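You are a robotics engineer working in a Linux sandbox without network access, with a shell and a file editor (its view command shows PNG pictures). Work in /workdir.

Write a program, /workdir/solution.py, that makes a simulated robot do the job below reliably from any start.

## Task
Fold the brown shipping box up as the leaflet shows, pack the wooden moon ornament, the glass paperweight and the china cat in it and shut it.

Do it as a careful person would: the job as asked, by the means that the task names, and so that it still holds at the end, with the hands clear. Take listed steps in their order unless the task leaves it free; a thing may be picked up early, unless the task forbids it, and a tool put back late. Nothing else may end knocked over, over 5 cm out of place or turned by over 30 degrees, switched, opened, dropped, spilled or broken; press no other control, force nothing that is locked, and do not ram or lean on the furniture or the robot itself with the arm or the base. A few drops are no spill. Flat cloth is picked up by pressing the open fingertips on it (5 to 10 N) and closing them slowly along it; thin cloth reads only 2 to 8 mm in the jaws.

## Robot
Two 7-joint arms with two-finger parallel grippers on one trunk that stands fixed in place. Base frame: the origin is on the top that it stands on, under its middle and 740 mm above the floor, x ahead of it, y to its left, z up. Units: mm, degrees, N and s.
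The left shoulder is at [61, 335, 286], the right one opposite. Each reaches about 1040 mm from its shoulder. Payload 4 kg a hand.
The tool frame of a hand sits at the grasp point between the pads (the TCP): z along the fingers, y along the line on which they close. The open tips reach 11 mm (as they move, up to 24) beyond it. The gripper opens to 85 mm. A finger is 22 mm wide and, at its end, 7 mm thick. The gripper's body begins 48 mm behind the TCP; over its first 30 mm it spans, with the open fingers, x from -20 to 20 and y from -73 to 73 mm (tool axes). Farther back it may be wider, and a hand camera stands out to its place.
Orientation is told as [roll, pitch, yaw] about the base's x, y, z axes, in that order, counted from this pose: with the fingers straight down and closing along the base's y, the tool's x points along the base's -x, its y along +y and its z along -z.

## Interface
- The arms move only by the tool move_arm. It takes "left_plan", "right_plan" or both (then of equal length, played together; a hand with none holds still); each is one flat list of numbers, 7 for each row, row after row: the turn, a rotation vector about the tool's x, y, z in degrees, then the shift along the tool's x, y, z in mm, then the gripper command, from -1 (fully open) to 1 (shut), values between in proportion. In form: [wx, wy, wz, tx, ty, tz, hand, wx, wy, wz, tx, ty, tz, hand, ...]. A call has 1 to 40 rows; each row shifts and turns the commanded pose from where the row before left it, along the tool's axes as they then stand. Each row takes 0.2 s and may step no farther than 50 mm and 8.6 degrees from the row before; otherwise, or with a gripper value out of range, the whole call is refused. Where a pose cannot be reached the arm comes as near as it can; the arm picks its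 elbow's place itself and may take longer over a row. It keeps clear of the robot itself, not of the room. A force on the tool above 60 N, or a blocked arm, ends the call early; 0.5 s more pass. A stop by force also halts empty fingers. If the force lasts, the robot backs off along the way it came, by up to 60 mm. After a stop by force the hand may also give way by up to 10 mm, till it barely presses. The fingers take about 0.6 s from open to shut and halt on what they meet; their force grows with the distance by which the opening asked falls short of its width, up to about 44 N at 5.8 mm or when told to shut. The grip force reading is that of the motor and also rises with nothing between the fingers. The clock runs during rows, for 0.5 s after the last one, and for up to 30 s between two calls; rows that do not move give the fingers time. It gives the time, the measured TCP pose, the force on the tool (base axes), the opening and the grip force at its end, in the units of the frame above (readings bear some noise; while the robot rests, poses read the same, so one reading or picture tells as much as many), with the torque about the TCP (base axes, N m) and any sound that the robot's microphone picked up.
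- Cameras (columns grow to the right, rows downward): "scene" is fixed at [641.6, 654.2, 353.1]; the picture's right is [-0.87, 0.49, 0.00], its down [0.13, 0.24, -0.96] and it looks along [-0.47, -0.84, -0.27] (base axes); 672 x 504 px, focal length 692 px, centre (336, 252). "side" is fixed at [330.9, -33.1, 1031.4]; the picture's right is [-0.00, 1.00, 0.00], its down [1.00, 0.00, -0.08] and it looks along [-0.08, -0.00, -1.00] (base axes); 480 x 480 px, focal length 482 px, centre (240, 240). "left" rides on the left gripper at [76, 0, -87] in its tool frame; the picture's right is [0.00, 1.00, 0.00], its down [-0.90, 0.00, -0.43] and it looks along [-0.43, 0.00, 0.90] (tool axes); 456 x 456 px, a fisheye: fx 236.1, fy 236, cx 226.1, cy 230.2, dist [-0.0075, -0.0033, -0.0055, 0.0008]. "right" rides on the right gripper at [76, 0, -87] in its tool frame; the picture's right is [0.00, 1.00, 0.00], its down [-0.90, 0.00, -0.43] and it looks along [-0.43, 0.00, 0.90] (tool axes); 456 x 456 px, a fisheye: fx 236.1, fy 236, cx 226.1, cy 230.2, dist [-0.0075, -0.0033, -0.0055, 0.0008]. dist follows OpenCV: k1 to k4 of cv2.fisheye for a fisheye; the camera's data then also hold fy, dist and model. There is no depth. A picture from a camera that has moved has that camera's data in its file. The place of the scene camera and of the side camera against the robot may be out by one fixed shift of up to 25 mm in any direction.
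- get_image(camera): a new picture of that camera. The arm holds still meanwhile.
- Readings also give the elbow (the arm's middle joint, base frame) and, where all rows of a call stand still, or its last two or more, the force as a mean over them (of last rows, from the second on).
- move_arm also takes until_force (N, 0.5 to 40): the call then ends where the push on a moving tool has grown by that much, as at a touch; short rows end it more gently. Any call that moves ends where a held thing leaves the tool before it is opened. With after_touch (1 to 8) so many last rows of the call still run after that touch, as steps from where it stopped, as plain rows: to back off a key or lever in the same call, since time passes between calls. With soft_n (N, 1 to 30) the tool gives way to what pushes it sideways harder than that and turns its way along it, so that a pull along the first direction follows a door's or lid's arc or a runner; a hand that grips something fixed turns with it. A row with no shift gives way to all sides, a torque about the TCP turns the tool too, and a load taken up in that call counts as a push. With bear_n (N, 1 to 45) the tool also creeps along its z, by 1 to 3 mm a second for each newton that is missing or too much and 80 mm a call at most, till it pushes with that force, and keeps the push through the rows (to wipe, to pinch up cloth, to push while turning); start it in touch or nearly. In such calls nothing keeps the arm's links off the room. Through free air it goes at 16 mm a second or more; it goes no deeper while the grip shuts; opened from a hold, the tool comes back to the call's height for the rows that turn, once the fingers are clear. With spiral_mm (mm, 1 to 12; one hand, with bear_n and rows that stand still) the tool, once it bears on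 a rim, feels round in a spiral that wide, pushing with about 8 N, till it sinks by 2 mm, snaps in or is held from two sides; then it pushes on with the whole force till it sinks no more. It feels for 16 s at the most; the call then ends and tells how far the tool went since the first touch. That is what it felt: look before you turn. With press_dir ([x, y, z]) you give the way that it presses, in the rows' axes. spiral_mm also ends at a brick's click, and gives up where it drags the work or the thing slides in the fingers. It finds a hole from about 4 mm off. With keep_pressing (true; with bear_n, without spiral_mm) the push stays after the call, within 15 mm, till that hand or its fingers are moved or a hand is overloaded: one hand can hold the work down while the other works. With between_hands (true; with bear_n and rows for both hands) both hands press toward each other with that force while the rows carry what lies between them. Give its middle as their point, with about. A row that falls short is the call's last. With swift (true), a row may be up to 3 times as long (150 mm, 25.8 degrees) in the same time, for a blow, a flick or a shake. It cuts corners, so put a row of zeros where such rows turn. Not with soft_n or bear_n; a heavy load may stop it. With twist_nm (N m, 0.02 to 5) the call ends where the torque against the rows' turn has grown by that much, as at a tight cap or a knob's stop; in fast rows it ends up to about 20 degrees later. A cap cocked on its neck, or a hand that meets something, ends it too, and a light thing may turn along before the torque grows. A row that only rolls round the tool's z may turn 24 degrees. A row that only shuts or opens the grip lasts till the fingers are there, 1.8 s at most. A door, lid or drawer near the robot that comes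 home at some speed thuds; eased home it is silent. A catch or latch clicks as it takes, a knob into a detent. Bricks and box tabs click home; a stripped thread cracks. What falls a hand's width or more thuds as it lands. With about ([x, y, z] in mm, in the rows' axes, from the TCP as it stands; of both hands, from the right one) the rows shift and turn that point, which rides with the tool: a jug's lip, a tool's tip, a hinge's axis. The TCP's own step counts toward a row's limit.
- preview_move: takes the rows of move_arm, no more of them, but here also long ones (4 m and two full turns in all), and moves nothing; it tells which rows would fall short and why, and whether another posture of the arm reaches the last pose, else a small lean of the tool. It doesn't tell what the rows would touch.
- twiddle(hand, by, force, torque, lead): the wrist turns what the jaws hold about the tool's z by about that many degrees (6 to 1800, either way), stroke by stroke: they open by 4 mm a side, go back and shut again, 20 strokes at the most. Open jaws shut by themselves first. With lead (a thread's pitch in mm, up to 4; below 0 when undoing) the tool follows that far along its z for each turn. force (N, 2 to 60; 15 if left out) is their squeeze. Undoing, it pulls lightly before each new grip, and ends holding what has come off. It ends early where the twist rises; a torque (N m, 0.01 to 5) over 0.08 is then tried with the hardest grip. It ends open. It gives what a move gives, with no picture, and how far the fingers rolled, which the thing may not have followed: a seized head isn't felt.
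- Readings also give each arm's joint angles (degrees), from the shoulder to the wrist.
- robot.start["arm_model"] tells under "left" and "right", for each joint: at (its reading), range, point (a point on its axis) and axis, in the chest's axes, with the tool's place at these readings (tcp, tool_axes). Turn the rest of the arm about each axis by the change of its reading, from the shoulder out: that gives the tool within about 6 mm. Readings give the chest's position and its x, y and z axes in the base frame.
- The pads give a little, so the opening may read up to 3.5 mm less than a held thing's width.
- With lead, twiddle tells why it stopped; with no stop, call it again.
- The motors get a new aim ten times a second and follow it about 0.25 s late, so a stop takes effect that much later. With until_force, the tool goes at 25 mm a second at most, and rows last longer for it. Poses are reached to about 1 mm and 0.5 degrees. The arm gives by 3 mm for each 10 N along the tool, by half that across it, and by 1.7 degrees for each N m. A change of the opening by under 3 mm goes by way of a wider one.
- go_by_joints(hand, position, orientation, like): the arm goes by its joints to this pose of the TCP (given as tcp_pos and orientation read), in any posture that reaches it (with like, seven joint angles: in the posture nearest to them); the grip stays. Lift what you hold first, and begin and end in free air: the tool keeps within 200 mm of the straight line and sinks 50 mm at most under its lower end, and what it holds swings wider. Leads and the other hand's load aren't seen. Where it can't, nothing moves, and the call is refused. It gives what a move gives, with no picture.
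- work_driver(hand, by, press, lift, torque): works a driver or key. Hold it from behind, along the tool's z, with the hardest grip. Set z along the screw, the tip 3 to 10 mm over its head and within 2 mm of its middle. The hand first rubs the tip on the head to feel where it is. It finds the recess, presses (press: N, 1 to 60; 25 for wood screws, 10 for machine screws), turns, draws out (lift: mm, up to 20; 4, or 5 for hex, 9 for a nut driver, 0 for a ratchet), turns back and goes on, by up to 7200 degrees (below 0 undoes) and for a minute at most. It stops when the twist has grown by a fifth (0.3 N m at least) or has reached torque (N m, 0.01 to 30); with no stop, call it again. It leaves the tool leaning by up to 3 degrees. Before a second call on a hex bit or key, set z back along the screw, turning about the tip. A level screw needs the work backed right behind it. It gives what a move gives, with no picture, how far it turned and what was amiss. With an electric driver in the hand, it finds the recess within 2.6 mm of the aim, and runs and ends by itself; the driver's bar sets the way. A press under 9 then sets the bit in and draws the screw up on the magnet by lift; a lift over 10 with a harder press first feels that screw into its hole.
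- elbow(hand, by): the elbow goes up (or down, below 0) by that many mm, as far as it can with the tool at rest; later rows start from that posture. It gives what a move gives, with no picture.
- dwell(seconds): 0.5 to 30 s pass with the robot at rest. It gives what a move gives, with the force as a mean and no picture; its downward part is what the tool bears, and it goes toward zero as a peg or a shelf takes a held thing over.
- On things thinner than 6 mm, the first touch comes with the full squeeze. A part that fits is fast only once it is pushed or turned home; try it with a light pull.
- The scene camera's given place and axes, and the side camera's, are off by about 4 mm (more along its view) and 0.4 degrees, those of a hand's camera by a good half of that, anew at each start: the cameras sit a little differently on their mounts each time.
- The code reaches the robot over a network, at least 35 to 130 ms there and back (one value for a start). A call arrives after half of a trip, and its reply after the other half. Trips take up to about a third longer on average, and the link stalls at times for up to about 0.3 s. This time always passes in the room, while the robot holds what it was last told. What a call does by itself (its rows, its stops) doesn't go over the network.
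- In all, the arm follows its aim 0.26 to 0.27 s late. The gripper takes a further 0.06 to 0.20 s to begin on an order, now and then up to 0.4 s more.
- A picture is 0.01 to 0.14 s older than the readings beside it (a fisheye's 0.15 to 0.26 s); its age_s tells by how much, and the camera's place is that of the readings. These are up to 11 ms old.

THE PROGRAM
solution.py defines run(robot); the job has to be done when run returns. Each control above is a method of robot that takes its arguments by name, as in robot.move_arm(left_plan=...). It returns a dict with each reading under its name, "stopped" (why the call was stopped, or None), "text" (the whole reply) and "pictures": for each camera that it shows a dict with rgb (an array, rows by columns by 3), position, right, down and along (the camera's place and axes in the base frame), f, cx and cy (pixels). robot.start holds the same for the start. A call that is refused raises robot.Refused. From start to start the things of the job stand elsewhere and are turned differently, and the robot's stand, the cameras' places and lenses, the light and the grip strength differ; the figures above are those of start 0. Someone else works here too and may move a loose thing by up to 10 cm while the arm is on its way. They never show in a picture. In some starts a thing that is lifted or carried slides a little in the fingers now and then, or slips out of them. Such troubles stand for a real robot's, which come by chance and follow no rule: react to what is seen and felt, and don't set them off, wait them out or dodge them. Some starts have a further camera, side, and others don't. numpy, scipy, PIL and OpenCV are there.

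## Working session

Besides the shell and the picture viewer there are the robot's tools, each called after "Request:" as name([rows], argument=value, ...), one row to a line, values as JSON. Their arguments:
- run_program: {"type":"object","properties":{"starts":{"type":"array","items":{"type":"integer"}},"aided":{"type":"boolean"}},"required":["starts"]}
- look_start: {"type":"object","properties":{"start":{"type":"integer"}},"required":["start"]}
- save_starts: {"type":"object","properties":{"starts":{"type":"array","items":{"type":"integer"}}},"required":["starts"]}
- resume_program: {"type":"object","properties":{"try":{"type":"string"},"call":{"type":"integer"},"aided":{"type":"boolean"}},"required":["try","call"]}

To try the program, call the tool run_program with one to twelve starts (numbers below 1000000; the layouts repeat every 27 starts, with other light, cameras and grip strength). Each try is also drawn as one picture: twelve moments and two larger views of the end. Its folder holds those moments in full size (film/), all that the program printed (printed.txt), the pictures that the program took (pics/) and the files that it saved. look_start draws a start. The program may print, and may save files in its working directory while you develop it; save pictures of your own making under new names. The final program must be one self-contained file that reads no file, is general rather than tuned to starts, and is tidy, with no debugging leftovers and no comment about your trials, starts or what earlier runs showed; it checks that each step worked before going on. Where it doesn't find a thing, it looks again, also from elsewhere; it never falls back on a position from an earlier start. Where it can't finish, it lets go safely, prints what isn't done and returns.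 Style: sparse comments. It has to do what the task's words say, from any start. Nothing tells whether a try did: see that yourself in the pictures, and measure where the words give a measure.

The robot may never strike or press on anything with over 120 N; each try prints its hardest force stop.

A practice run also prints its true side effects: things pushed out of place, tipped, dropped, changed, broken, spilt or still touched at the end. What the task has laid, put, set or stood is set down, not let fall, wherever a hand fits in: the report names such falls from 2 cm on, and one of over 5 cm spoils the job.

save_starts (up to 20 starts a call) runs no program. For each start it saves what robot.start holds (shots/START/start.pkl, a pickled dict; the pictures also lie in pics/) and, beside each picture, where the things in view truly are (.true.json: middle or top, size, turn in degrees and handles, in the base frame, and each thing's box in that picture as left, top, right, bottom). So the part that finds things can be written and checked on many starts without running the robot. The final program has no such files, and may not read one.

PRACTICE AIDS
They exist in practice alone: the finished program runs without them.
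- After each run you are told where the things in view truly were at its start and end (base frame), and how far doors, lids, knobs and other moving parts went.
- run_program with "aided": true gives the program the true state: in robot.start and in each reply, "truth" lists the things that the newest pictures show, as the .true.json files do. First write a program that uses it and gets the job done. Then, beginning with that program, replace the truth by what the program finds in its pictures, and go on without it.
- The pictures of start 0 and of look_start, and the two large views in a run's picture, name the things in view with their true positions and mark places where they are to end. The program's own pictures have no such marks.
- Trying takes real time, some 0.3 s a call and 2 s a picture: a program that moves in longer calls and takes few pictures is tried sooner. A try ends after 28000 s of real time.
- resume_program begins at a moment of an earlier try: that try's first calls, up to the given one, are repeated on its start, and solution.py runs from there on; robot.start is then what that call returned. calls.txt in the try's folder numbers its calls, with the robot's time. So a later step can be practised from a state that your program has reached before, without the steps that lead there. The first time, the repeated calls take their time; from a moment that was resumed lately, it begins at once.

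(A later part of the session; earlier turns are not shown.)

```bash
cd /workdir; cat dev/ops.py; echo ------; cat dev/e10.py; echo ------; cat dev/e11.py; echo -----; cat dev/e8.py
```

```text
def stepper(b, a, W, off, other=None):
    def mv(pts, tag='', **kw):
        r = a.go(*pts, off=off, rest=2, **kw); tell(b, tag, a, *([other] if other else []), off=off, W=W); return r
    return mv
def side(b, s, work, hold, overs=((156, 6),)):
    W = frame(b); off = vec(-11, 0, 23.8)
    R = lambda lean: W.down(0 if s > 0 else 180, (-s * lean, 0))
    hold.hold(W(-s * 60, 0, 3), W.down(180 if s > 0 else 0, (-s * 10, 0)), 42)
    work.travel(W(s * 151, 0, 6), R(6), 1, 160, off); work.touch(-UP, 15); z0 = work.at(off)[2]
    mv = stepper(b, work, W, off, hold)
    P = lambda x, z, l: (W(s * x, 0, z0 + z), R(l))
    x = 128
    mv([P(148, -.5, 6), P(144, -1, 6), P(138, -1.5, 6), P(133, -2, 6), P(x, -2, 6)], 'in')
    for _ in range(2):
        lack = 21 - work.force @ W.dir(s, 0, 0)
        if lack < 2: break
        x -= min(8, lack / 1.0); mv([P(x, -2, 6)], 'more')
    edge = s * W.local(work.at(off))[0]; d = edge - x; h = edge - 45.5
    arc = lambda t, d: P(h + 45.5 * cosd(t) - d, 45.5 * sind(t) - 2, 6)
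    mv([arc(t, d) for t in (3, 6, 10, 14, 18, 22)], 'arc')
    mv([arc(t, d * k) for t, k in ((26, .95), (31, .85), (36, .75), (42, .6))], 'arc')
    mv([P(x + h - 99, 29, l) for x, l in ((118, 5), (113, 4), (108, 2), (103, 0), (97, 0))], 'up')
    for over, t in overs:
        end = (99 + 38 * cosd(over) + 1.5 * sind(over) - 5, 1.5 + 38 * sind(over) - 1.5 * cosd(over) - 3.5)
        mv([P(90, 30, 0), P(82, 30, 0), P(74, 28, 0), P(*end, 0)], 'over')
        b.take(b.r.dwell(seconds=t)); tell(b, f'dwell {t}', work, off=off)
        mv([P(76, 34, 0), P(90, 38, 0), P(105, 38, 0), P(120, 38, 0)], 'rel')
    work.lift(70); hold.lift(100); tell(b)
def ear(b, s, e, work, yaw, over=150, r=40):
    """e=-1 front, +1 back"""
    W = frame(b); R = W.down(yaw); mv = stepper(b, work, W, TIP)
    hx, hy = (4.6, 11) if yaw % 180 else (11, 4.6)
    def P(t, gap=0):
        n = 1.5 + hy * abs(sind(t)) + hx * abs(cosd(t)) + gap
        return W(s * (100 - r * sind(t) + n * cosd(t)), e * (73.4 + r * cosd(t) + n * sind(t)), 9)
    work.travel(P(-25, 12) + UP * 50, R, 1, 80); work.go(P(-25, 12), step=15)
    mv([P(t, -1) for t in range(-15, 91, 15)] + [P(t, -1) for t in np.linspace(100, over, 5)], 'over')
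    b.take(b.r.dwell(seconds=3))
    mv([P(t, 2) for t in np.linspace(over, 80, 5)], 'rel')
    work.lift(60)
def grip_for(w): return 1 - 2 * w / 85
def chain(fw, wt, iw):
    a = np.cumsum([fw, wt, iw]); L = vec(45, 6.7, 44)
    return vec(95.7 - L @ cosd(a), L @ sind(a))
def front_up(b, work, hold, x0=43, yaw=-90, k=1):
    W = frame(b); R0 = W.down(yaw); Y = W.dir(0, 1, 0)
    off = lambda s: R0.T @ W.dir(s * k * 45.5, 11, 0) + OPEN_TIP
    A, Bf = off(1), off(-1)
    R = lambda roll, skew: turn(UP, k * skew) @ turn(Y, -k * roll) @ R0
    hold.hold(W(0, 58, 3), W.down(90, (0, 18)), 42)
    xa, xb = x0 + k * 45.5, x0 - k * 45.5
    work.travel(W(xa, -181, 6), R(-1, 4), -1, 100, A); work.touch(-UP, 15); z0 = work.at(A)[2]
    mv = stepper(b, work, W, A)
    work.go(W(xa, -178, z0 - .3), off=A)
    W = frame(b); y0 = -171; work.go(W(xa, -174, z0 - .3), off=A, step=2)
    P = lambda x, c, d, dz=0: W(x, y0 + c[0] + d, z0 + c[1] + dz)
    c = chain(6, 6, 6)
    mv([P(xa, (0, 0), 3.5, -1), P(xa, chain(2, 2, 2), 3.5), P(xa, chain(4, 4, 4), 3.5), P(xa, c, 3.5)], 'lift')
    mv([(P(xa, c, 3.5), R(8, 4))], 'roll', spin=5)
    mv([(P(xa, c, 3.5), R(8, 0))], 'yaw', spin=2)
    mv = stepper(b, work, W, Bf); dz = -91 * sind(8)
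    mv([(P(xb, c, 3.5, dz), R(8, -3))], 'yaw', spin=2)
    mv([(P(xb, chain(10, 9, 8), 3, dz), R(4, -3)), (P(xb, chain(15, 12, 11), 3, dz), R(0, -2))], 'up')
    mv([(P(xb, chain(f, 14, 12), 3, dz - d), R(0, 0)) for f, d in ((22, 0), (30, 0), (40, 3), (50, 8))], 'up')
    mv([W(xb, -112, 68), W(xb, -98, 66), W(xb, -86, 64), W(xb, -76, 64)], 'up')
    b.take(b.r.dwell(seconds=3))
    mv([W(xb, -100, 60), W(xb, -135, 55), W(xb, -165, 55)], 'rel')
    work.lift(60)
def roll_over(b, work, x=20, yaw=-90):
    W = frame(b); R = lambda l: W.down(yaw, (0, l)); off = R(0).T @ W.dir(0, -11, 0) + TIP
    mv = stepper(b, work, W, off)
    P = lambda y, z, l=0: (W(x, y, z), R(l))
    work.travel(W(x, -185, 62), R(0), 1, 120, off)
    mv([P(y - 22, z) for y, z in ((-140, 62), (-120, 70), (-100, 78), (-80, 82), (-70, 82))], 'up')
    mv([P(y - 22, z) for y, z in ((-60, 78), (-52, 71), (-44, 62), (-38, 53), (-30, 47))], 'over')
    mv([P(-45, 45), P(-40, 43)], 'flat')
    arc = lambda f, r, d: P(-69.8 + r * cosd(f) + (1.5 - d) * sind(f), 46.5 - r * sind(f) + (1.5 - d) * cosd(f), min(12, f / 5))
    for fs in ((10, 20, 30), (40, 50, 60), (70, 80), (90,)):
        r = mv([arc(f, 30 + f / 22, 3) for f in fs], f'down {fs[-1]}')
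    for d in (6, 9):
        r = mv([arc(90, 34, d)], f'push {d}')
    print(r['text'][:300])
    mv([P(-55, 16, 12)], 'rel')
    work.lift(80)
def crease(b, hinge, out, w, work, hold, hold_at, over, t=6, flip=False, hflip=False, H=21):
    """hinge (x,y) in box frame, out: outward bearing"""
    W0 = frame(b); c = W0(*hinge, 0); W = Frame(c[0], c[1], W0.yaw + out)
    off = vec(11 if flip else -11, 0, 23.8); k = w / 45.5
    R = lambda lean: W.down(180 if flip else 0, (-lean, 0))
    hold.hold(W(*hold_at, 3), W.down(0 if hflip else 180, (-10, 0)), 42)
    work.travel(W(w + 6.5, 0, 6), R(6), 1, 160, off); work.touch(-UP, 15); z0 = work.at(off)[2]
    mv = stepper(b, work, W, off, hold)
    P = lambda u, z, l: (W(u, 0, z0 + z), R(l))
    u = w - 16.5
    mv([P(w + 3.5, -.5, 6), P(w - .5, -1, 6), P(w - 6.5, -1.5, 6), P(w - 11.5, -2, 6), P(u, -2, 6)], 'in')
    for _ in range(2):
        lack = H - work.force @ W.dir(1, 0, 0)
        if lack < 2: break
        u -= min(8, lack); mv([P(u, -2, 6)], 'more')
    edge = W.local(work.at(off))[0]; d = edge - u; h = edge - w
    arc = lambda t, d: P(h + w * cosd(t) - d, w * sind(t) - 2, 6)
    mv([arc(t, d) for t in (3, 6, 10, 14, 18, 22)], 'arc')
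    mv([arc(t, d * q) for t, q in ((26, .95), (31, .85), (36, .75), (42, .6))], 'arc')
    mv([P(x * k + h, 29 * k, l) for x, l in ((19, 5), (14, 4), (9, 2), (4, 0), (-2, 0))], 'up')
    end = (-.85 * w - 10, w * sind(over) + 1)
    if over < 135:
        u = 22.5 * cosd(over) / sind(over) + 1.8 - 4
        mv([P(u / 2, 24, 0), P(u, 24, 0)], 'over')
    else: mv([P(-9 * k, 30 * k, 0), P(-17 * k, 30 * k, 0), P(-27 * k, 28 * k, 0), P(-38 * k, 24 * k, 0), P(end[0], max(end[1], 20 * k), 0), P(end[0], max(end[1], 13 * k), 0), P(*end, 0)], 'over')
    b.take(b.r.dwell(seconds=t)); tell(b, f'dwell {t}', work, off=off, W=W)
    if over < 135:
        for u in (-8, -3, 0, 3, 6, 9, 12, 25): mv([P(u, 24, 0)], 'rel')
    else: mv([P(-36 * k, 22 * k, 0), P(-23 * k, 34 * k, 0), P(-9 * k, 38 * k, 0), P(6, 38 * k, 0), P(21, 38 * k, 0)], 'rel')
    work.lift(70); hold.lift(100); tell(b)
def back_up(b, work, hold, x=45):
    W = frame(b)
    hold.hold(W(-20, -10, 3), W.down(-90, (0, -12)), 25)
    T = lambda l: W.down(90, (0, l)); off = T(0).T @ W.dir(0, -11, 0) + TIP
    C = lambda t, dz=-15, r=189: W(x, 76.5 + r * cosd(t), 1.5 + r * sind(t) + dz)
    work.travel(W(x, 290, 10), T(0), 1, 140, off); mv = stepper(b, work, W, off, hold)
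    mv([W(x, 280, 3), W(x, 270, 3), W(x, 263, 3)], 'in')
    mv([C(t, 0, 186) for t in (2, 5, 8, 12)], 'up'); mv([C(t, 0, 186) for t in (16, 20, 25)], 'up')
    mv([C(30, -5), C(35, -10), C(40)], 'up'); mv([(C(t), T(t / 6)) for t in (50, 60, 70, 80, 88, 94)], 'up')
    b.take(b.r.dwell(seconds=3)); tell(b)
    mv([(C(t), T(max(0, t - 40) / 4)) for t in (80, 70, 60, 50, 40, 32)], 'rel')
    work.go(work.aim() + W.dir(0, 15, 60)); hold.lift(100); tell(b)
def shut(b, work, hold, x=-20, hx=65):
    W = frame(b)
    T = lambda l: W.down(90, (0, l)); off = T(0).T @ W.dir(0, -11, 0) + TIP
    Rh = lambda l: W.down(-90, (0, -l)); oh = Rh(0).T @ W.dir(0, -.5, 0) + TIP
    hold.hold(W(hx, -78, 48), Rh(22), 15, off=oh, height=100); hp = hold.aim(oh)
    C = lambda t, dz=-15: W(x, 76.5 + 189 * cosd(t), 1.5 + 189 * sind(t) + dz)
    work.travel(C(30) + W.dir(0, 10, 0), T(0), 1, 200, off); mv = stepper(b, work, W, off, hold)
    mv([(C(t), T(t / 4)) for t in (40, 50, 60, 70, 80)], 'up')
    A = lambda a, r=90, d=0: (W(x, 76.5 - r * cosd(a) - (d - 1.5) * sind(a), 46.5 + r * sind(a) + (1.5 - d) * cosd(a)), T(25))
    mv([A(a, 80 + a / 2) for a in (95, 85, 75, 65, 55, 45, 35, 26)], 'shut'); b.pic(hold.name)
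    for l in (14, 7, 0):
        hold.go((hp, Rh(l)), off=oh, spin=3, rest=2); tell(b, f'roll {l}', work, hold, W=W)
    b.pic(hold.name)
    for a in (22, 18, 15, 12, 9):
        mv([A(a)], f'shut {a}')
        if np.linalg.norm(work.force) > 25: break
    hold.go((hp, Rh(12)), off=oh, spin=4); hold.lift(60); mv = stepper(b, work, W, off)
    for a, d in ((6, 0), (3, 0), (0, 0), (0, 3), (0, 6), (0, 9)):
        if np.linalg.norm(work.force) > 15: break
        mv([A(a, 90, d)], f'press {a} {d}')
    b.take(b.r.dwell(seconds=3))
    mv([work.aim(off) + UP * 10], 'up10'); mv([work.aim(off) + UP * 20], 'up30')
    work.go(work.aim() + UP * 130, step=12); tell(b)
    b.take(b.r.dwell(seconds=20)); tell(b)
------
def run(robot):
    b = Bot(robot); tell(b); L, R = b.left, b.right
    W = frame(b); R.travel(W(200, -220, 200), W.down(-90))
    L.lift(80); L.travel(W(30, 200, 200), W.down(90))
    front_up(b, R, L)
    W = frame(b); work = R; x = 0
    T = lambda l: W.down(-90, (0, l)); oo = T(0).T @ W.dir(0, -11, 0) + TIP
    P = lambda y, z, l=0: (W(x, y, z), T(l))
    work.travel(W(x, -182, 62), T(0), 1, 120, oo)
    mv = stepper(b, work, W, oo)
    mv([P(y - 22, z) for y, z in ((-140, 62), (-120, 70), (-100, 78), (-80, 83), (-62, 84), (-48, 80))], 'up')
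    mv([P(y - 22, z) for y, z in ((-36, 73), (-25, 69), (-14, 68))], 'over')
    mv([P(-39, 67)], 'back'); mv([P(-43, 66)], 'back')
    mv([P(-41.5, 58)], 'flat'); mv([P(-40.5, 50)], 'flat')
    arc = lambda f, r, d=2.5: P(-72 + r * cosd(f) - (d - 1.5) * sind(f), 47 + max(0, 2 - f / 15) - r * sind(f) - (d - 1.5) * cosd(f), max(0, f - 30) / 5)
    for f in range(30, 91, 30):
        mv([arc(g, 32 + g / 15) for g in (f - 20, f - 10, f)], f'down {f}')
        if np.linalg.norm(work.force) > 30: break
    b.pic('right'); b.pic('left')
    mv = stepper(b, work, W, oo, L)
    for d in range(8, 60, 5):
        if np.linalg.norm(work.force) > 42: break
        r = mv([arc(90, 38, d)], f'push {d}')
        if ang(b, 'IW') + ang(b, 'WT') > 176: print(r['text'][-400:]); break
    work.go(work.aim(oo) + W.dir(0, d + 10, 3), off=oo, step=8); tell(b, 'rel')
    work.lift(60); tell(b)
    W = frame(b); work.go((W(0, -73, 60), T(0))); work.touch(-UP, 20, 3); tell(b, 'top', work)
    for k in range(4):
        work.go(work.aim() - UP * 3, rest=2); tell(b, 'top', work)
    work.lift(80); tell(b); L.lift(100); tell(b)
------
def run(robot):
    b = Bot(robot); tell(b); L, R = b.left, b.right
    W = frame(b); L.lift(80); L.travel(W(170, 260, 200), W.down(0)); R.lift(60)
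    crease(b, (94.6, 205), 0, 37.4, L, R, (-140, 0), 172)
    crease(b, (-94.6, 205), 180, 37.4, R, L, (-140, 0), 172)
    W = frame(b); L.travel(W(100, 330, 200), W.down(90))
    crease(b, (45, 264.6), 90, 38.4, L, R, (-125, 0), 125)
    W = frame(b); L.lift(60); R.lift(60)
    back_up(b, L, R)
    b.pic('left'); b.pic('right')
    shut(b, L, R)
    b.pic('left'); b.pic('right')
-----
def run(robot):
    b = Bot(robot); tell(b); L, R = b.left, b.right
    R.lift(100)
    W = frame(b); R.travel(W(130, -150, 160), W.down(0))
    side(b, 1, R, L)
    side(b, -1, L, R)
    W = frame(b); R.travel(W(100, -130, 160), W.down(-90))
    L.hold(W(70, 200, 3), W.down(90), 15)
    ear(b, 1, -1, R, -90); ear(b, -1, 1, R, -90)
    L.lift(100); R.hold(W(70, -150, 3), W.down(-90), 15)
    ear(b, 1, 1, L, 0); ear(b, -1, -1, L, -90)
    R.lift(100); tell(b)
    W = frame(b); R.travel(W(200, -220, 200), W.down(-90))
    L.lift(80); L.travel(W(30, 200, 200), W.down(90))
    front_up(b, R, L)
    roll_over(b, R)
    L.lift(100); tell(b)
    b.pic('right'); b.pic('left')
```

```bash
cd /workdir; cat dev/e12.py; cat dev/layouts.py; cat dev/cam.py; cat last.sh; ls runs; cat runs/039_start17/log.txt | cut -c1-220 | tail -70
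```

```text
def run(robot):
    b = Bot(robot); tell(b); L, R = b.left, b.right
    W = frame(b); L.lift(60); R.lift(60); R.travel(W(0, -100, 180), W.down(-90)); L.travel(W(120, 260, 200), W.down(0))
    back_up(b, L, R)
    b.pic('left'); b.pic('right')
    shut(b, L, R)
    b.pic('left'); b.pic('right')
import json,glob,numpy as np
EDGE={0:410,1:390,2:270,4:340,9:390,11:275,13:370,14:425,17:420,21:380,25:305,26:368}
FOOT={3:((310,190),(400,-215)),5:((380,-65),(330,-480)),6:((420,370),(390,-35)),7:((310,50),(290,-370)),8:((315,370),(240,-45)),10:((260,50),(350,-360)),12:((320,-80),(285,-490)),15:((440,270),(385,-160)),16:((410,210),(425,-220)),18:((390,30),(345,-390)),19:((315,10),(285,-410)),20:((320,290),(385,-130)),22:((390,300),(425,-130)),23:((275,370),(280,-50)),24:((310,20),(310,-400))}
def truth(s):
    T={}
    for f in glob.glob(f'/workdir/shots/{s}/pics/*.true.json'):
        t=json.load(open(f)); t=t['things'] if isinstance(t,dict) else t
        for x in t: T[x['name']]=x
    return T
HALF=[(0,-172),(96,-172),(96,-128),(100.5,-121.5),(102,-133),(131,-133),(143,-112),(144.5,-74),(144.5,74),(143,108),(132,126),(100,126),(95,129),(132,170),(132,246),(96,259),(90,266),(79,303),(0,303)]
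OUT=np.array(HALF+[(-x,y) for x,y in HALF[::-1]],float)
if __name__=='__main__':
    import cv2,sys
    sys.path.insert(0,'/workdir'); from mont import mont
    ims=[]
    for s in range(27):
        T=truth(s); im=np.full((270,450,3),255,np.uint8)
        b=T['brown shipping box']; m=1 if s in EDGE else -1
        P=lambda x,y:(int(225+m*y*.36),int(70+x*.36))
        a=np.radians(b['yaw']); R=np.array([[np.cos(a),-np.sin(a)],[np.sin(a),np.cos(a)]])
        W=lambda Q:np.array([P(*(R@q+b['centre'][:2])) for q in Q])
        cv2.fillPoly(im,[W(OUT)],(150,190,220)); cv2.polylines(im,[W(np.array([(-99,-76),(99,-76),(99,76),(-99,76)]))],True,(0,60,120))
        for c in ((60,330),(60,-330),(0,0)): cv2.circle(im,P(*c),17,(90,90,90),-1)
        for c in ((60,330),(60,-330)): cv2.circle(im,P(*c),int(245*.36),(200,200,200),1)
        if s in EDGE: cv2.line(im,P(EDGE[s],-600),P(EDGE[s],600),(0,0,0),1)
        else: cv2.line(im,P(*FOOT[s][0]),P(*FOOT[s][1]),(0,0,255),2)
        for n,t in T.items():
            if n.startswith('brown'): continue
            col={'wooden moon ornament':(0,120,255),'glass paperweight':(255,0,0),'china cat':(200,100,255)}.get(n,(0,160,0))
            if 'centre' in t: cv2.circle(im,P(*t['centre'][:2]),9,col,-1)
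        cv2.putText(im,str(s),(5,20),0,.7,(0,0,0),2); cv2.rectangle(im,(0,0),(449,269),(0,0,0))
        ims.append(im)
    ims.append(ims[0]*0)
    cv2.imwrite('/workdir/m1.png',np.vstack([np.hstack(ims[i:i+4]) for i in range(0,28,4)]))
import json, numpy as np, cv2
def load(path):
    c=json.load(open(path[:-4]+'.json')); c['rgb']=cv2.imread(path)[:,:,::-1].copy(); return c
def project(c,P):
    P=np.asarray(P,float)-np.array(c['position'])
    x,y,z=P@np.array(c['right']),P@np.array(c['down']),P@np.array(c['along'])
    if c.get('model')=='fisheye':
        r=np.hypot(x,y)+1e-9; t=np.arctan2(r,z); k=c['dist']
        d=t*(1+k[0]*t**2+k[1]*t**4+k[2]*t**6+k[3]*t**8)/r
        return np.stack([c['cx']+c['f']*x*d,c['cy']+c['fy']*y*d],-1)
    return np.stack([c['cx']+c['f']*x/z,c['cy']+c.get('fy',c['f'])*y/z],-1)
def plane(c,o,u,v,us,vs,res=1):
    U,V=np.meshgrid(np.arange(us[0],us[1],res),np.arange(vs[0],vs[1],res))
    P=np.array(o)+U[...,None]*np.array(u)+V[...,None]*np.array(v)
    m=project(c,P).astype(np.float32)
    return cv2.remap(c['rgb'],m[...,0],m[...,1],cv2.INTER_CUBIC)
cd /workdir; date; for d in $(ls -d runs/* | tail -${1:-1}); do echo $d; cat $d/log.txt; done
003_start16
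004_start6
005_start2
005_start8
006_start26
007_start26
008_start26
009_start26
010_start26
011_start26
012_start26
013_start26
014_start26
015_start26
016_start26
017_start17
018_start17
019_start17
020_start17
021_start17
022_start17
023_start17
024_start17
025_start17
026_start17
027_start17
028_start17
029_start17
030_start17
031_start17
032_start17
033_start17
034_start17
035_start17
036_start17
037_start17
038_start17
039_start17
#0 254s  box [259, -56, 2] 0.0  RS=91 LS=89 RBE=88 LBE=86 FW=89 WT=89 IW=90
#9 276s in box [254, -54, 2] -1.0  RS=91 LS=89 RBE=88 LBE=86 FW=89 WT=89 IW=90 RW=2 | l [33.3 -0.2  1.4] F[18.7  2.7  0.4] | r [-133.7   -0.     5.8] F[ -6.4 -11.6  42.8]
#10 277s more box [251, -54, 2] -1.0  RS=91 LS=89 RBE=88 LBE=86 FW=89 WT=89 IW=90 RW=3 | l [32.3 -0.2  1.9] F[20.4  1.9  0.7] | r [-134.8    0.7    5.8] F[ -7.9 -11.2  42.4]
#11 279s arc box [251, -54, 2] -1.0  RS=91 LS=89 RBE=88 LBE=86 FW=89 WT=89 IW=90 RW=25 | l [28.9 -0.5 15.5] F[19.7  2.3  2.8] | r [-134.9    0.8    5.8] F[ -7.8 -10.5  42.2]
#12 281s arc box [251, -53, 2] -1.0  RS=91 LS=89 RBE=88 LBE=86 FW=89 WT=89 IW=90 RW=45 | l [21.8 -0.4 26.6] F[11.5  1.3  4.1] | r [-134.9    0.8    5.8] F[ -7.8 -10.5  42.6]
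#13 283s up box [251, -53, 2] -1.0  RS=91 LS=89 RBE=88 LBE=86 FW=89 WT=89 IW=90 RW=93 | l [-4.6  0.2 25.2] F[ 4.8 -0.1  0.4] | r [-134.9    0.9    5.8] F[ -7.5 -10.7  42.4]
#14 285s over box [251, -53, 2] -1.0  RS=91 LS=89 RBE=88 LBE=86 FW=89 WT=89 IW=90 RW=172 | l [-43.3   0.2   7.8] F[-0.2 -0.3  4.6] | r [-134.9    1.     5.8] F[ -7.8 -10.5  42.4]
#15 292s dwell 6 box [251, -53, 2] -1.0  RS=91 LS=89 RBE=88 LBE=86 FW=89 WT=89 IW=90 RW=172 | l [-43.2   0.3   7.8] F[-0.2  0.2  5. ]
#16 294s rel box [251, -53, 2] -1.0  RS=91 LS=89 RBE=88 LBE=86 FW=89 WT=89 IW=90 RW=102 | l [20.1  0.  30. ] F[ 0.7 -0.   0.2] | r [-134.7    1.3    5.8] F[ -7.6 -10.1  42.5]
#18 296s  box [251, -54, 2] -1.0  RS=91 LS=89 RBE=88 LBE=86 FW=89 WT=89 IW=90 RW=102
#24 307s in box [255, -54, 2] -1.0  RS=91 LS=89 RBE=88 LBE=86 FW=89 WT=89 IW=90 RW=102 | r [32.9 -1.4  0. ] F[16.2  0.7  5.1] | l [-131.7    0.3    5.6] F[ 1.5 -3.1 41.4]
#25 308s more box [257, -55, 2] -1.0  RS=91 LS=89 RBE=88 LBE=86 FW=89 WT=89 IW=90 RW=102 | r [30.8 -1.2  0.2] F[18.9  0.2  5.4] | l [-134.2    0.9    5.2] F[-1.7 -3.2 40.1]
#26 310s more box [258, -55, 2] -1.0  RS=91 LS=89 RBE=88 LBE=86 FW=89 WT=89 IW=90 RW=102 | r [29.4 -1.2 -0. ] F[21.   0.5  5.1] | l [-135.5    1.1    5.2] F[-3.5 -2.8 39.7]
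#27 312s arc box [260, -55, 2] -1.0  RS=91 LS=89 RBE=88 LBE=86 FW=89 WT=89 IW=90 RW=102 LW=19 | r [26.1 -0.5 11.7] F[18.6  0.6  0.3] | l [-136.8    1.6    5.1] F[-4.6 -1.6 39.3]
#28 314s arc box [260, -55, 2] -1.0  RS=91 LS=89 RBE=88 LBE=86 FW=89 WT=89 IW=90 RW=102 LW=41 | r [19.3 -0.5 24.4] F[11.6  1.6  3.2] | l [-136.9    1.7    5. ] F[-4.6 -3.2 42.4]
#29 316s up box [260, -55, 2] -1.0  RS=91 LS=89 RBE=88 LBE=86 FW=89 WT=89 IW=90 RW=102 LW=90 | r [-7.7 -1.4 24.9] F[ 3.8 -0.   1.3] | l [-136.9    1.7    5. ] F[-4.9 -3.3 42.1]
#30 318s over box [260, -55, 2] -1.0  RS=91 LS=89 RBE=88 LBE=86 FW=89 WT=89 IW=90 RW=102 LW=172 | r [-43.1  -1.    7.6] F[-0.1 -0.2  2.9] | l [-136.9    1.7    5. ] F[-4.4 -2.8 42.1]
#31 324s dwell 6 box [260, -55, 2] -1.0  RS=91 LS=89 RBE=88 LBE=86 FW=89 WT=89 IW=90 RW=102 LW=172 | r [-43.   -1.    7.5] F[-0.3 -0.3  3. ]
#32 326s rel box [260, -55, 2] -1.0  RS=91 LS=89 RBE=88 LBE=86 FW=89 WT=89 IW=90 RW=102 LW=102 | r [21.8 -1.7 31.4] F[ 0.1 -0.1  0.1] | l [-136.8    1.8    5. ] F[-4.2 -2.8 42. ]
#34 329s  box [257, -55, 2] -1.0  RS=91 LS=89 RBE=88 LBE=86 FW=89 WT=89 IW=90 RW=102 LW=102
#41 349s in box [260, -57, 2] 0.0  RS=91 LS=89 RBE=88 LBE=86 FW=89 WT=89 IW=90 RW=102 LW=102 | l [35.4  2.1  0.2] F[30.9 -3.5  9.1] | r [-114.4   -0.6    5.8] F[-12.1   7.2  43.9]
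#42 352s arc box [261, -59, 2] 1.0  RS=91 LS=89 RBE=88 LBE=86 FW=89 WT=89 IW=90 FL=20 RW=102 LW=102 | l [32.4  3.5 12.1] F[27.7 -0.8  3.9] | r [-115.2   -0.7    5.8] F[-14.    6.4  44.2]
#43 353s arc box [261, -59, 2] 1.0  RS=91 LS=89 RBE=88 LBE=86 FW=89 WT=89 IW=90 FL=44 RW=102 LW=102 | l [25.   3.3 25.4] F[16.8  1.5  9.2] | r [-115.3   -0.7    5.7] F[-14.    6.8  44.5]
#44 355s up box [261, -59, 2] 1.0  RS=91 LS=89 RBE=88 LBE=86 FW=89 WT=89 IW=90 FL=94 RW=102 LW=102 | l [-2.5 -0.1 24.4] F[4.9 0.3 1.4] | r [-115.2   -0.8    5.8] F[-12.8   7.   42.6]
#45 357s over box [261, -59, 2] 1.0  RS=91 LS=89 RBE=88 LBE=86 FW=89 WT=89 IW=90 FL=126 RW=102 LW=102 | l [-16.9   0.8  23.9] F[ 3.7 -0.1  0.9] | r [-115.2   -0.9    5.8] F[-13.    7.   42.6]
#46 363s dwell 6 box [261, -58, 2] 1.0  RS=91 LS=89 RBE=88 LBE=86 FW=89 WT=89 IW=90 FL=126 RW=102 LW=102 | l [-16.8   0.8  23.8] F[3.5 0.3 1.1]
#47 365s rel box [261, -58, 2] 1.0  RS=91 LS=89 RBE=88 LBE=86 FW=89 WT=89 IW=90 FL=109 RW=102 LW=102 | l [-8.2  0.7 23.5] F[ 1.7 -0.8  1.2] | r [-114.9   -1.     5.8] F[-12.8   6.5  42.6]
#48 366s rel box [262, -58, 2] 1.0  RS=91 LS=89 RBE=88 LBE=86 FW=89 WT=89 IW=90 FL=94 RW=102 LW=102 | l [-1.6  1.2 23. ] F[ 1.7  0.5 -0.2] | r [-114.9   -1.1    5.8] F[-12.2   7.1  42. ]
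#49 367s rel box [262, -58, 2] 1.0  RS=91 LS=89 RBE=88 LBE=86 FW=89 WT=89 IW=90 FL=88 RW=102 LW=102 | l [ 1.1 -0.2 23.3] F[ 0.9 -0.1  0.1] | r [-114.8   -1.1    5.8] F[-12.2   6.6  42.1]
#50 368s rel box [262, -58, 2] 1.0  RS=91 LS=89 RBE=88 LBE=86 FW=89 WT=89 IW=90 FL=84 RW=102 LW=102 | l [ 3.4  0.3 23.5] F[ 0.4  0.1 -0.2] | r [-114.8   -1.1    5.8] F[-12.2   6.4  42.4]
#51 369s rel box [262, -58, 2] 1.0  RS=91 LS=89 RBE=88 LBE=86 FW=89 WT=89 IW=90 FL=80 RW=102 LW=102 | l [ 6.5  0.4 23.8] F[ 0.5 -0.3 -0.2] | r [-114.7   -1.1    5.9] F[-12.2   5.9  42.1]
#52 370s rel box [262, -58, 2] 1.0  RS=91 LS=89 RBE=88 LBE=86 FW=89 WT=89 IW=90 FL=75 RW=102 LW=102 | l [ 9.6  0.2 23.7] F[-0.1  0.1  0.1] | r [-114.7   -1.2    5.9] F[-12.1   5.7  41.7]
#53 372s rel box [262, -58, 2] 1.0  RS=91 LS=89 RBE=88 LBE=86 FW=89 WT=89 IW=90 FL=74 RW=102 LW=102 | l [12.8 -0.1 24. ] F[-0.   0.3 -0.2] | r [-114.9   -1.2    5.8] F[-11.9   5.5  41.9]
#54 373s rel box [262, -58, 2] 1.0  RS=91 LS=89 RBE=88 LBE=86 FW=89 WT=89 IW=90 FL=74 RW=102 LW=102 | l [24.7 -0.7 24.1] F[ 0.2  0.2 -0.2] | r [-114.9   -1.2    5.8] F[-11.7   5.8  41.4]
#56 376s  box [262, -58, 2] 1.0  RS=91 LS=89 RBE=88 LBE=86 FW=89 WT=89 IW=90 FL=74 RW=102 LW=102
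#63 386s in box [262, -58, 2] 1.0  RS=91 LS=89 RBE=88 LBE=86 FW=89 WT=89 IW=90 FL=90 RW=102 LW=102 | l [ 44.2 265.5   6. ] F[-0.1  1.3  0.7] | r [-20.    2.1   7.1] F[-2.  -1.9 26.3]
#64 388s up box [262, -59, 1] 1.0  RS=91 LS=89 RBE=88 LBE=86 FW=89 WT=89 IW=90 BW=6 LID=6 FL=82 RW=102 LW=102 | l [ 43.7 261.3  42.5] F[-0.9  2.5  0.5] | r [-19.9   2.1   7.1] F[-2.  -1.9 26. ]
#65 389s up box [262, -59, 1] 1.0  RS=91 LS=89 RBE=88 LBE=86 FW=89 WT=89 IW=90 BW=12 LID=12 FL=86 RW=102 LW=102 | l [ 44.2 247.3  82.6] F[-0.7  2.6  0.3] | r [-19.9   2.1   7.1] F[-1.6 -2.  26.2]
#66 391s up box [262, -59, 2] 1.0  RS=91 LS=89 RBE=88 LBE=86 FW=89 WT=89 IW=90 FL=74 RW=102 LW=102 | l [ 44.8 221.8 109.6] F[-0.5 -0.2  0.3] | r [-19.9   2.1   7.1] F[-1.4 -2.1 26.2]
#67 393s up box [262, -58, 2] 1.0  RS=91 LS=89 RBE=88 LBE=86 FW=89 WT=89 IW=90 FL=74 RW=102 LW=102 | l [ 45.2  64.2 176. ] F[-0.  -0.3  0. ] | r [-19.8   2.1   7.1] F[-1.7 -2.  26.3]
#68 397s  box [262, -58, 2] 1.0  RS=91 LS=89 RBE=88 LBE=86 FW=89 WT=89 IW=90 FL=74 RW=102 LW=102
#69 399s rel box [262, -58, 2] 1.0  RS=91 LS=89 RBE=88 LBE=86 FW=89 WT=89 IW=90 FL=74 RW=102 LW=102 | l [ 45.4 239.3  89.4] F[-0.   0.3 -0.8] | r [-19.8   2.1   7.1] F[-1.8 -1.6 26.1]
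#71 402s  box [262, -59, 2] 1.0  RS=91 LS=89 RBE=88 LBE=86 FW=89 WT=89 IW=90 FL=74 RW=102 LW=102
#78 412s up box [262, -58, 2] 1.0  RS=91 LS=89 RBE=88 LBE=86 FW=89 WT=89 IW=90 FL=74 RW=102 LW=102 | l [-17.8 112.3 176.2] F[-0.1 -0.4  0.2] | r [ 63.6 -65.2  51.9] F[-0.7 -0.8 15.4]
#79 415s shut box [262, -58, 2] 1.0  RS=91 LS=89 RBE=88 LBE=86 FW=89 WT=89 IW=90 FL=74 RW=102 LW=102 | l [-20.4  -2.1  90.3] F[-0.1 -0.2 -0.1] | r [ 63.6 -65.2  51.9] F[-0.8 -1.2 15.9]
#81 416s roll 14 box [262, -58, 2] 1.0  RS=91 LS=89 RBE=88 LBE=86 FW=89 WT=89 IW=90 FL=74 RW=102 LW=102 | l [-20.4   7.8  85.9] F[ 0.1  0.2 -0.1] | r [ 63.6 -75.6  47.4] F[-2.1 -1.4 14.7]
#82 418s roll 7 box [262, -58, 2] 1.0  RS=91 LS=89 RBE=88 LBE=86 FW=90 WT=89 IW=90 FL=74 RW=102 LW=102 | l [-20.5   8.   85.9] F[ 0.1  0.1 -0.2] | r [ 63.9 -75.5  47.4] F[-1.7 -2.  14.3]
#83 420s roll 0 box [262, -58, 2] 1.0  RS=91 LS=89 RBE=88 LBE=86 FW=91 WT=89 IW=90 FL=74 RW=102 LW=102 | l [-20.5   8.   85.9] F[0.4 0.4 0. ] | r [ 64.  -74.8  47.7] F[-3.  -1.4 16.9]
#85 421s shut 22 box [262, -58, 2] 1.0  RS=91 LS=89 RBE=88 LBE=86 FW=90 WT=89 IW=90 FL=74 RW=102 LW=102 | l [-19.5  -2.1  83. ] F[ 0.1 -0.4  0.1] | r [ 64.  -63.8  47.8] F[-1.8 -1.2 15.5]
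#86 422s shut 18 box [262, -58, 2] 1.0  RS=91 LS=89 RBE=88 LBE=86 FW=90 WT=89 IW=90 FL=74 RW=102 LW=102 | l [-19.2  -4.2  78.1] F[ 0.1  0.1 -0.1] | r [ 64.  -63.8  47.9] F[-1.6 -1.2 14. ]
#87 423s shut 15 box [262, -58, 2] 1.0  RS=91 LS=89 RBE=88 LBE=86 FW=90 WT=89 IW=90 FL=74 RW=102 LW=102 | l [-20.   -5.8  73. ] F[-0.2 -0.  -0.3] | r [ 64.  -63.8  47.9] F[-1.3 -0.9 13.7]
#88 424s shut 12 box [262, -58, 2] 1.0  RS=91 LS=89 RBE=88 LBE=86 FW=90 WT=89 IW=90 FL=74 RW=102 LW=102 | l [-19.2  -7.1  68.1] F[ 0.1 -0.2  0.1] | r [ 64.  -63.8  47.9] F[-1.1 -1.  13.8]
#89 426s shut 9 box [262, -58, 2] 1.0  RS=91 LS=89 RBE=88 LBE=86 FW=90 WT=89 IW=90 FL=74 RW=102 LW=102 | l [-19.5  -8.6  64.2] F[0.  0.1 0. ] | r [ 64.  -63.8  47.9] F[-1.5 -0.9 13.4]
#92 429s press 6 0 box [262, -58, 2] 1.0  RS=91 LS=89 RBE=88 LBE=86 FW=89 WT=89 IW=90 FL=74 RW=102 LW=102 | l [-19.2  -9.4  59.3] F[ 0.4 -0.  -0.3]
#93 431s press 3 0 box [262, -58, 2] 1.0  RS=91 LS=89 RBE=88 LBE=86 FW=89 WT=89 IW=90 FL=74 RW=102 LW=102 | l [-18.7  -9.5  54.6] F[0.1 0.  0. ]
#94 432s press 0 0 box [262, -58, 2] 1.0  RS=91 LS=89 RBE=88 LBE=86 FW=89 WT=89 IW=90 FL=74 RW=102 LW=102 | l [-18.7 -10.   49.6] F[ 0.1  0.2 -0.2]
#95 433s press 0 3 box [262, -58, 2] 1.0  RS=91 LS=89 RBE=88 LBE=86 FW=89 WT=89 IW=90 FL=74 RW=102 LW=102 | l [-18.8 -10.   47. ] F[ 0.2 -0.2 -0.1]
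#96 434s press 0 6 box [262, -58, 2] 1.0  RS=91 LS=89 RBE=88 LBE=86 FW=89 WT=89 IW=90 FL=74 RW=102 LW=102 | l [-19.  -10.   44.2] F[-0.1  0.1 -0.1]
#97 435s press 0 9 box [262, -58, 2] 1.0  RS=91 LS=89 RBE=88 LBE=86 FW=89 WT=89 IW=90 FL=74 RW=102 LW=102 | l [-18.8 -10.   41.1] F[-0.1  0.4  0. ]
#99 440s up10 box [262, -58, 2] 1.0  RS=91 LS=89 RBE=88 LBE=86 FW=89 WT=89 IW=90 FL=74 RW=102 LW=102 | l [-19.1  -9.8  50.6] F[0.1 0.2 0.3]
#100 441s up30 box [262, -58, 2] 1.0  RS=91 LS=89 RBE=88 LBE=86 FW=89 WT=89 IW=90 FL=74 RW=102 LW=102 | l [-18.7 -10.2  71.9] F[-0.   0.1  0.2]
#101 444s  box [262, -58, 2] 1.0  RS=91 LS=89 RBE=88 LBE=86 FW=89 WT=89 IW=90 FL=74 RW=102 LW=102
#102 465s  box [262, -58, 2] 1.0  RS=91 LS=89 RBE=88 LBE=86 FW=89 WT=89 IW=90 FL=74 RW=102 LW=102
```

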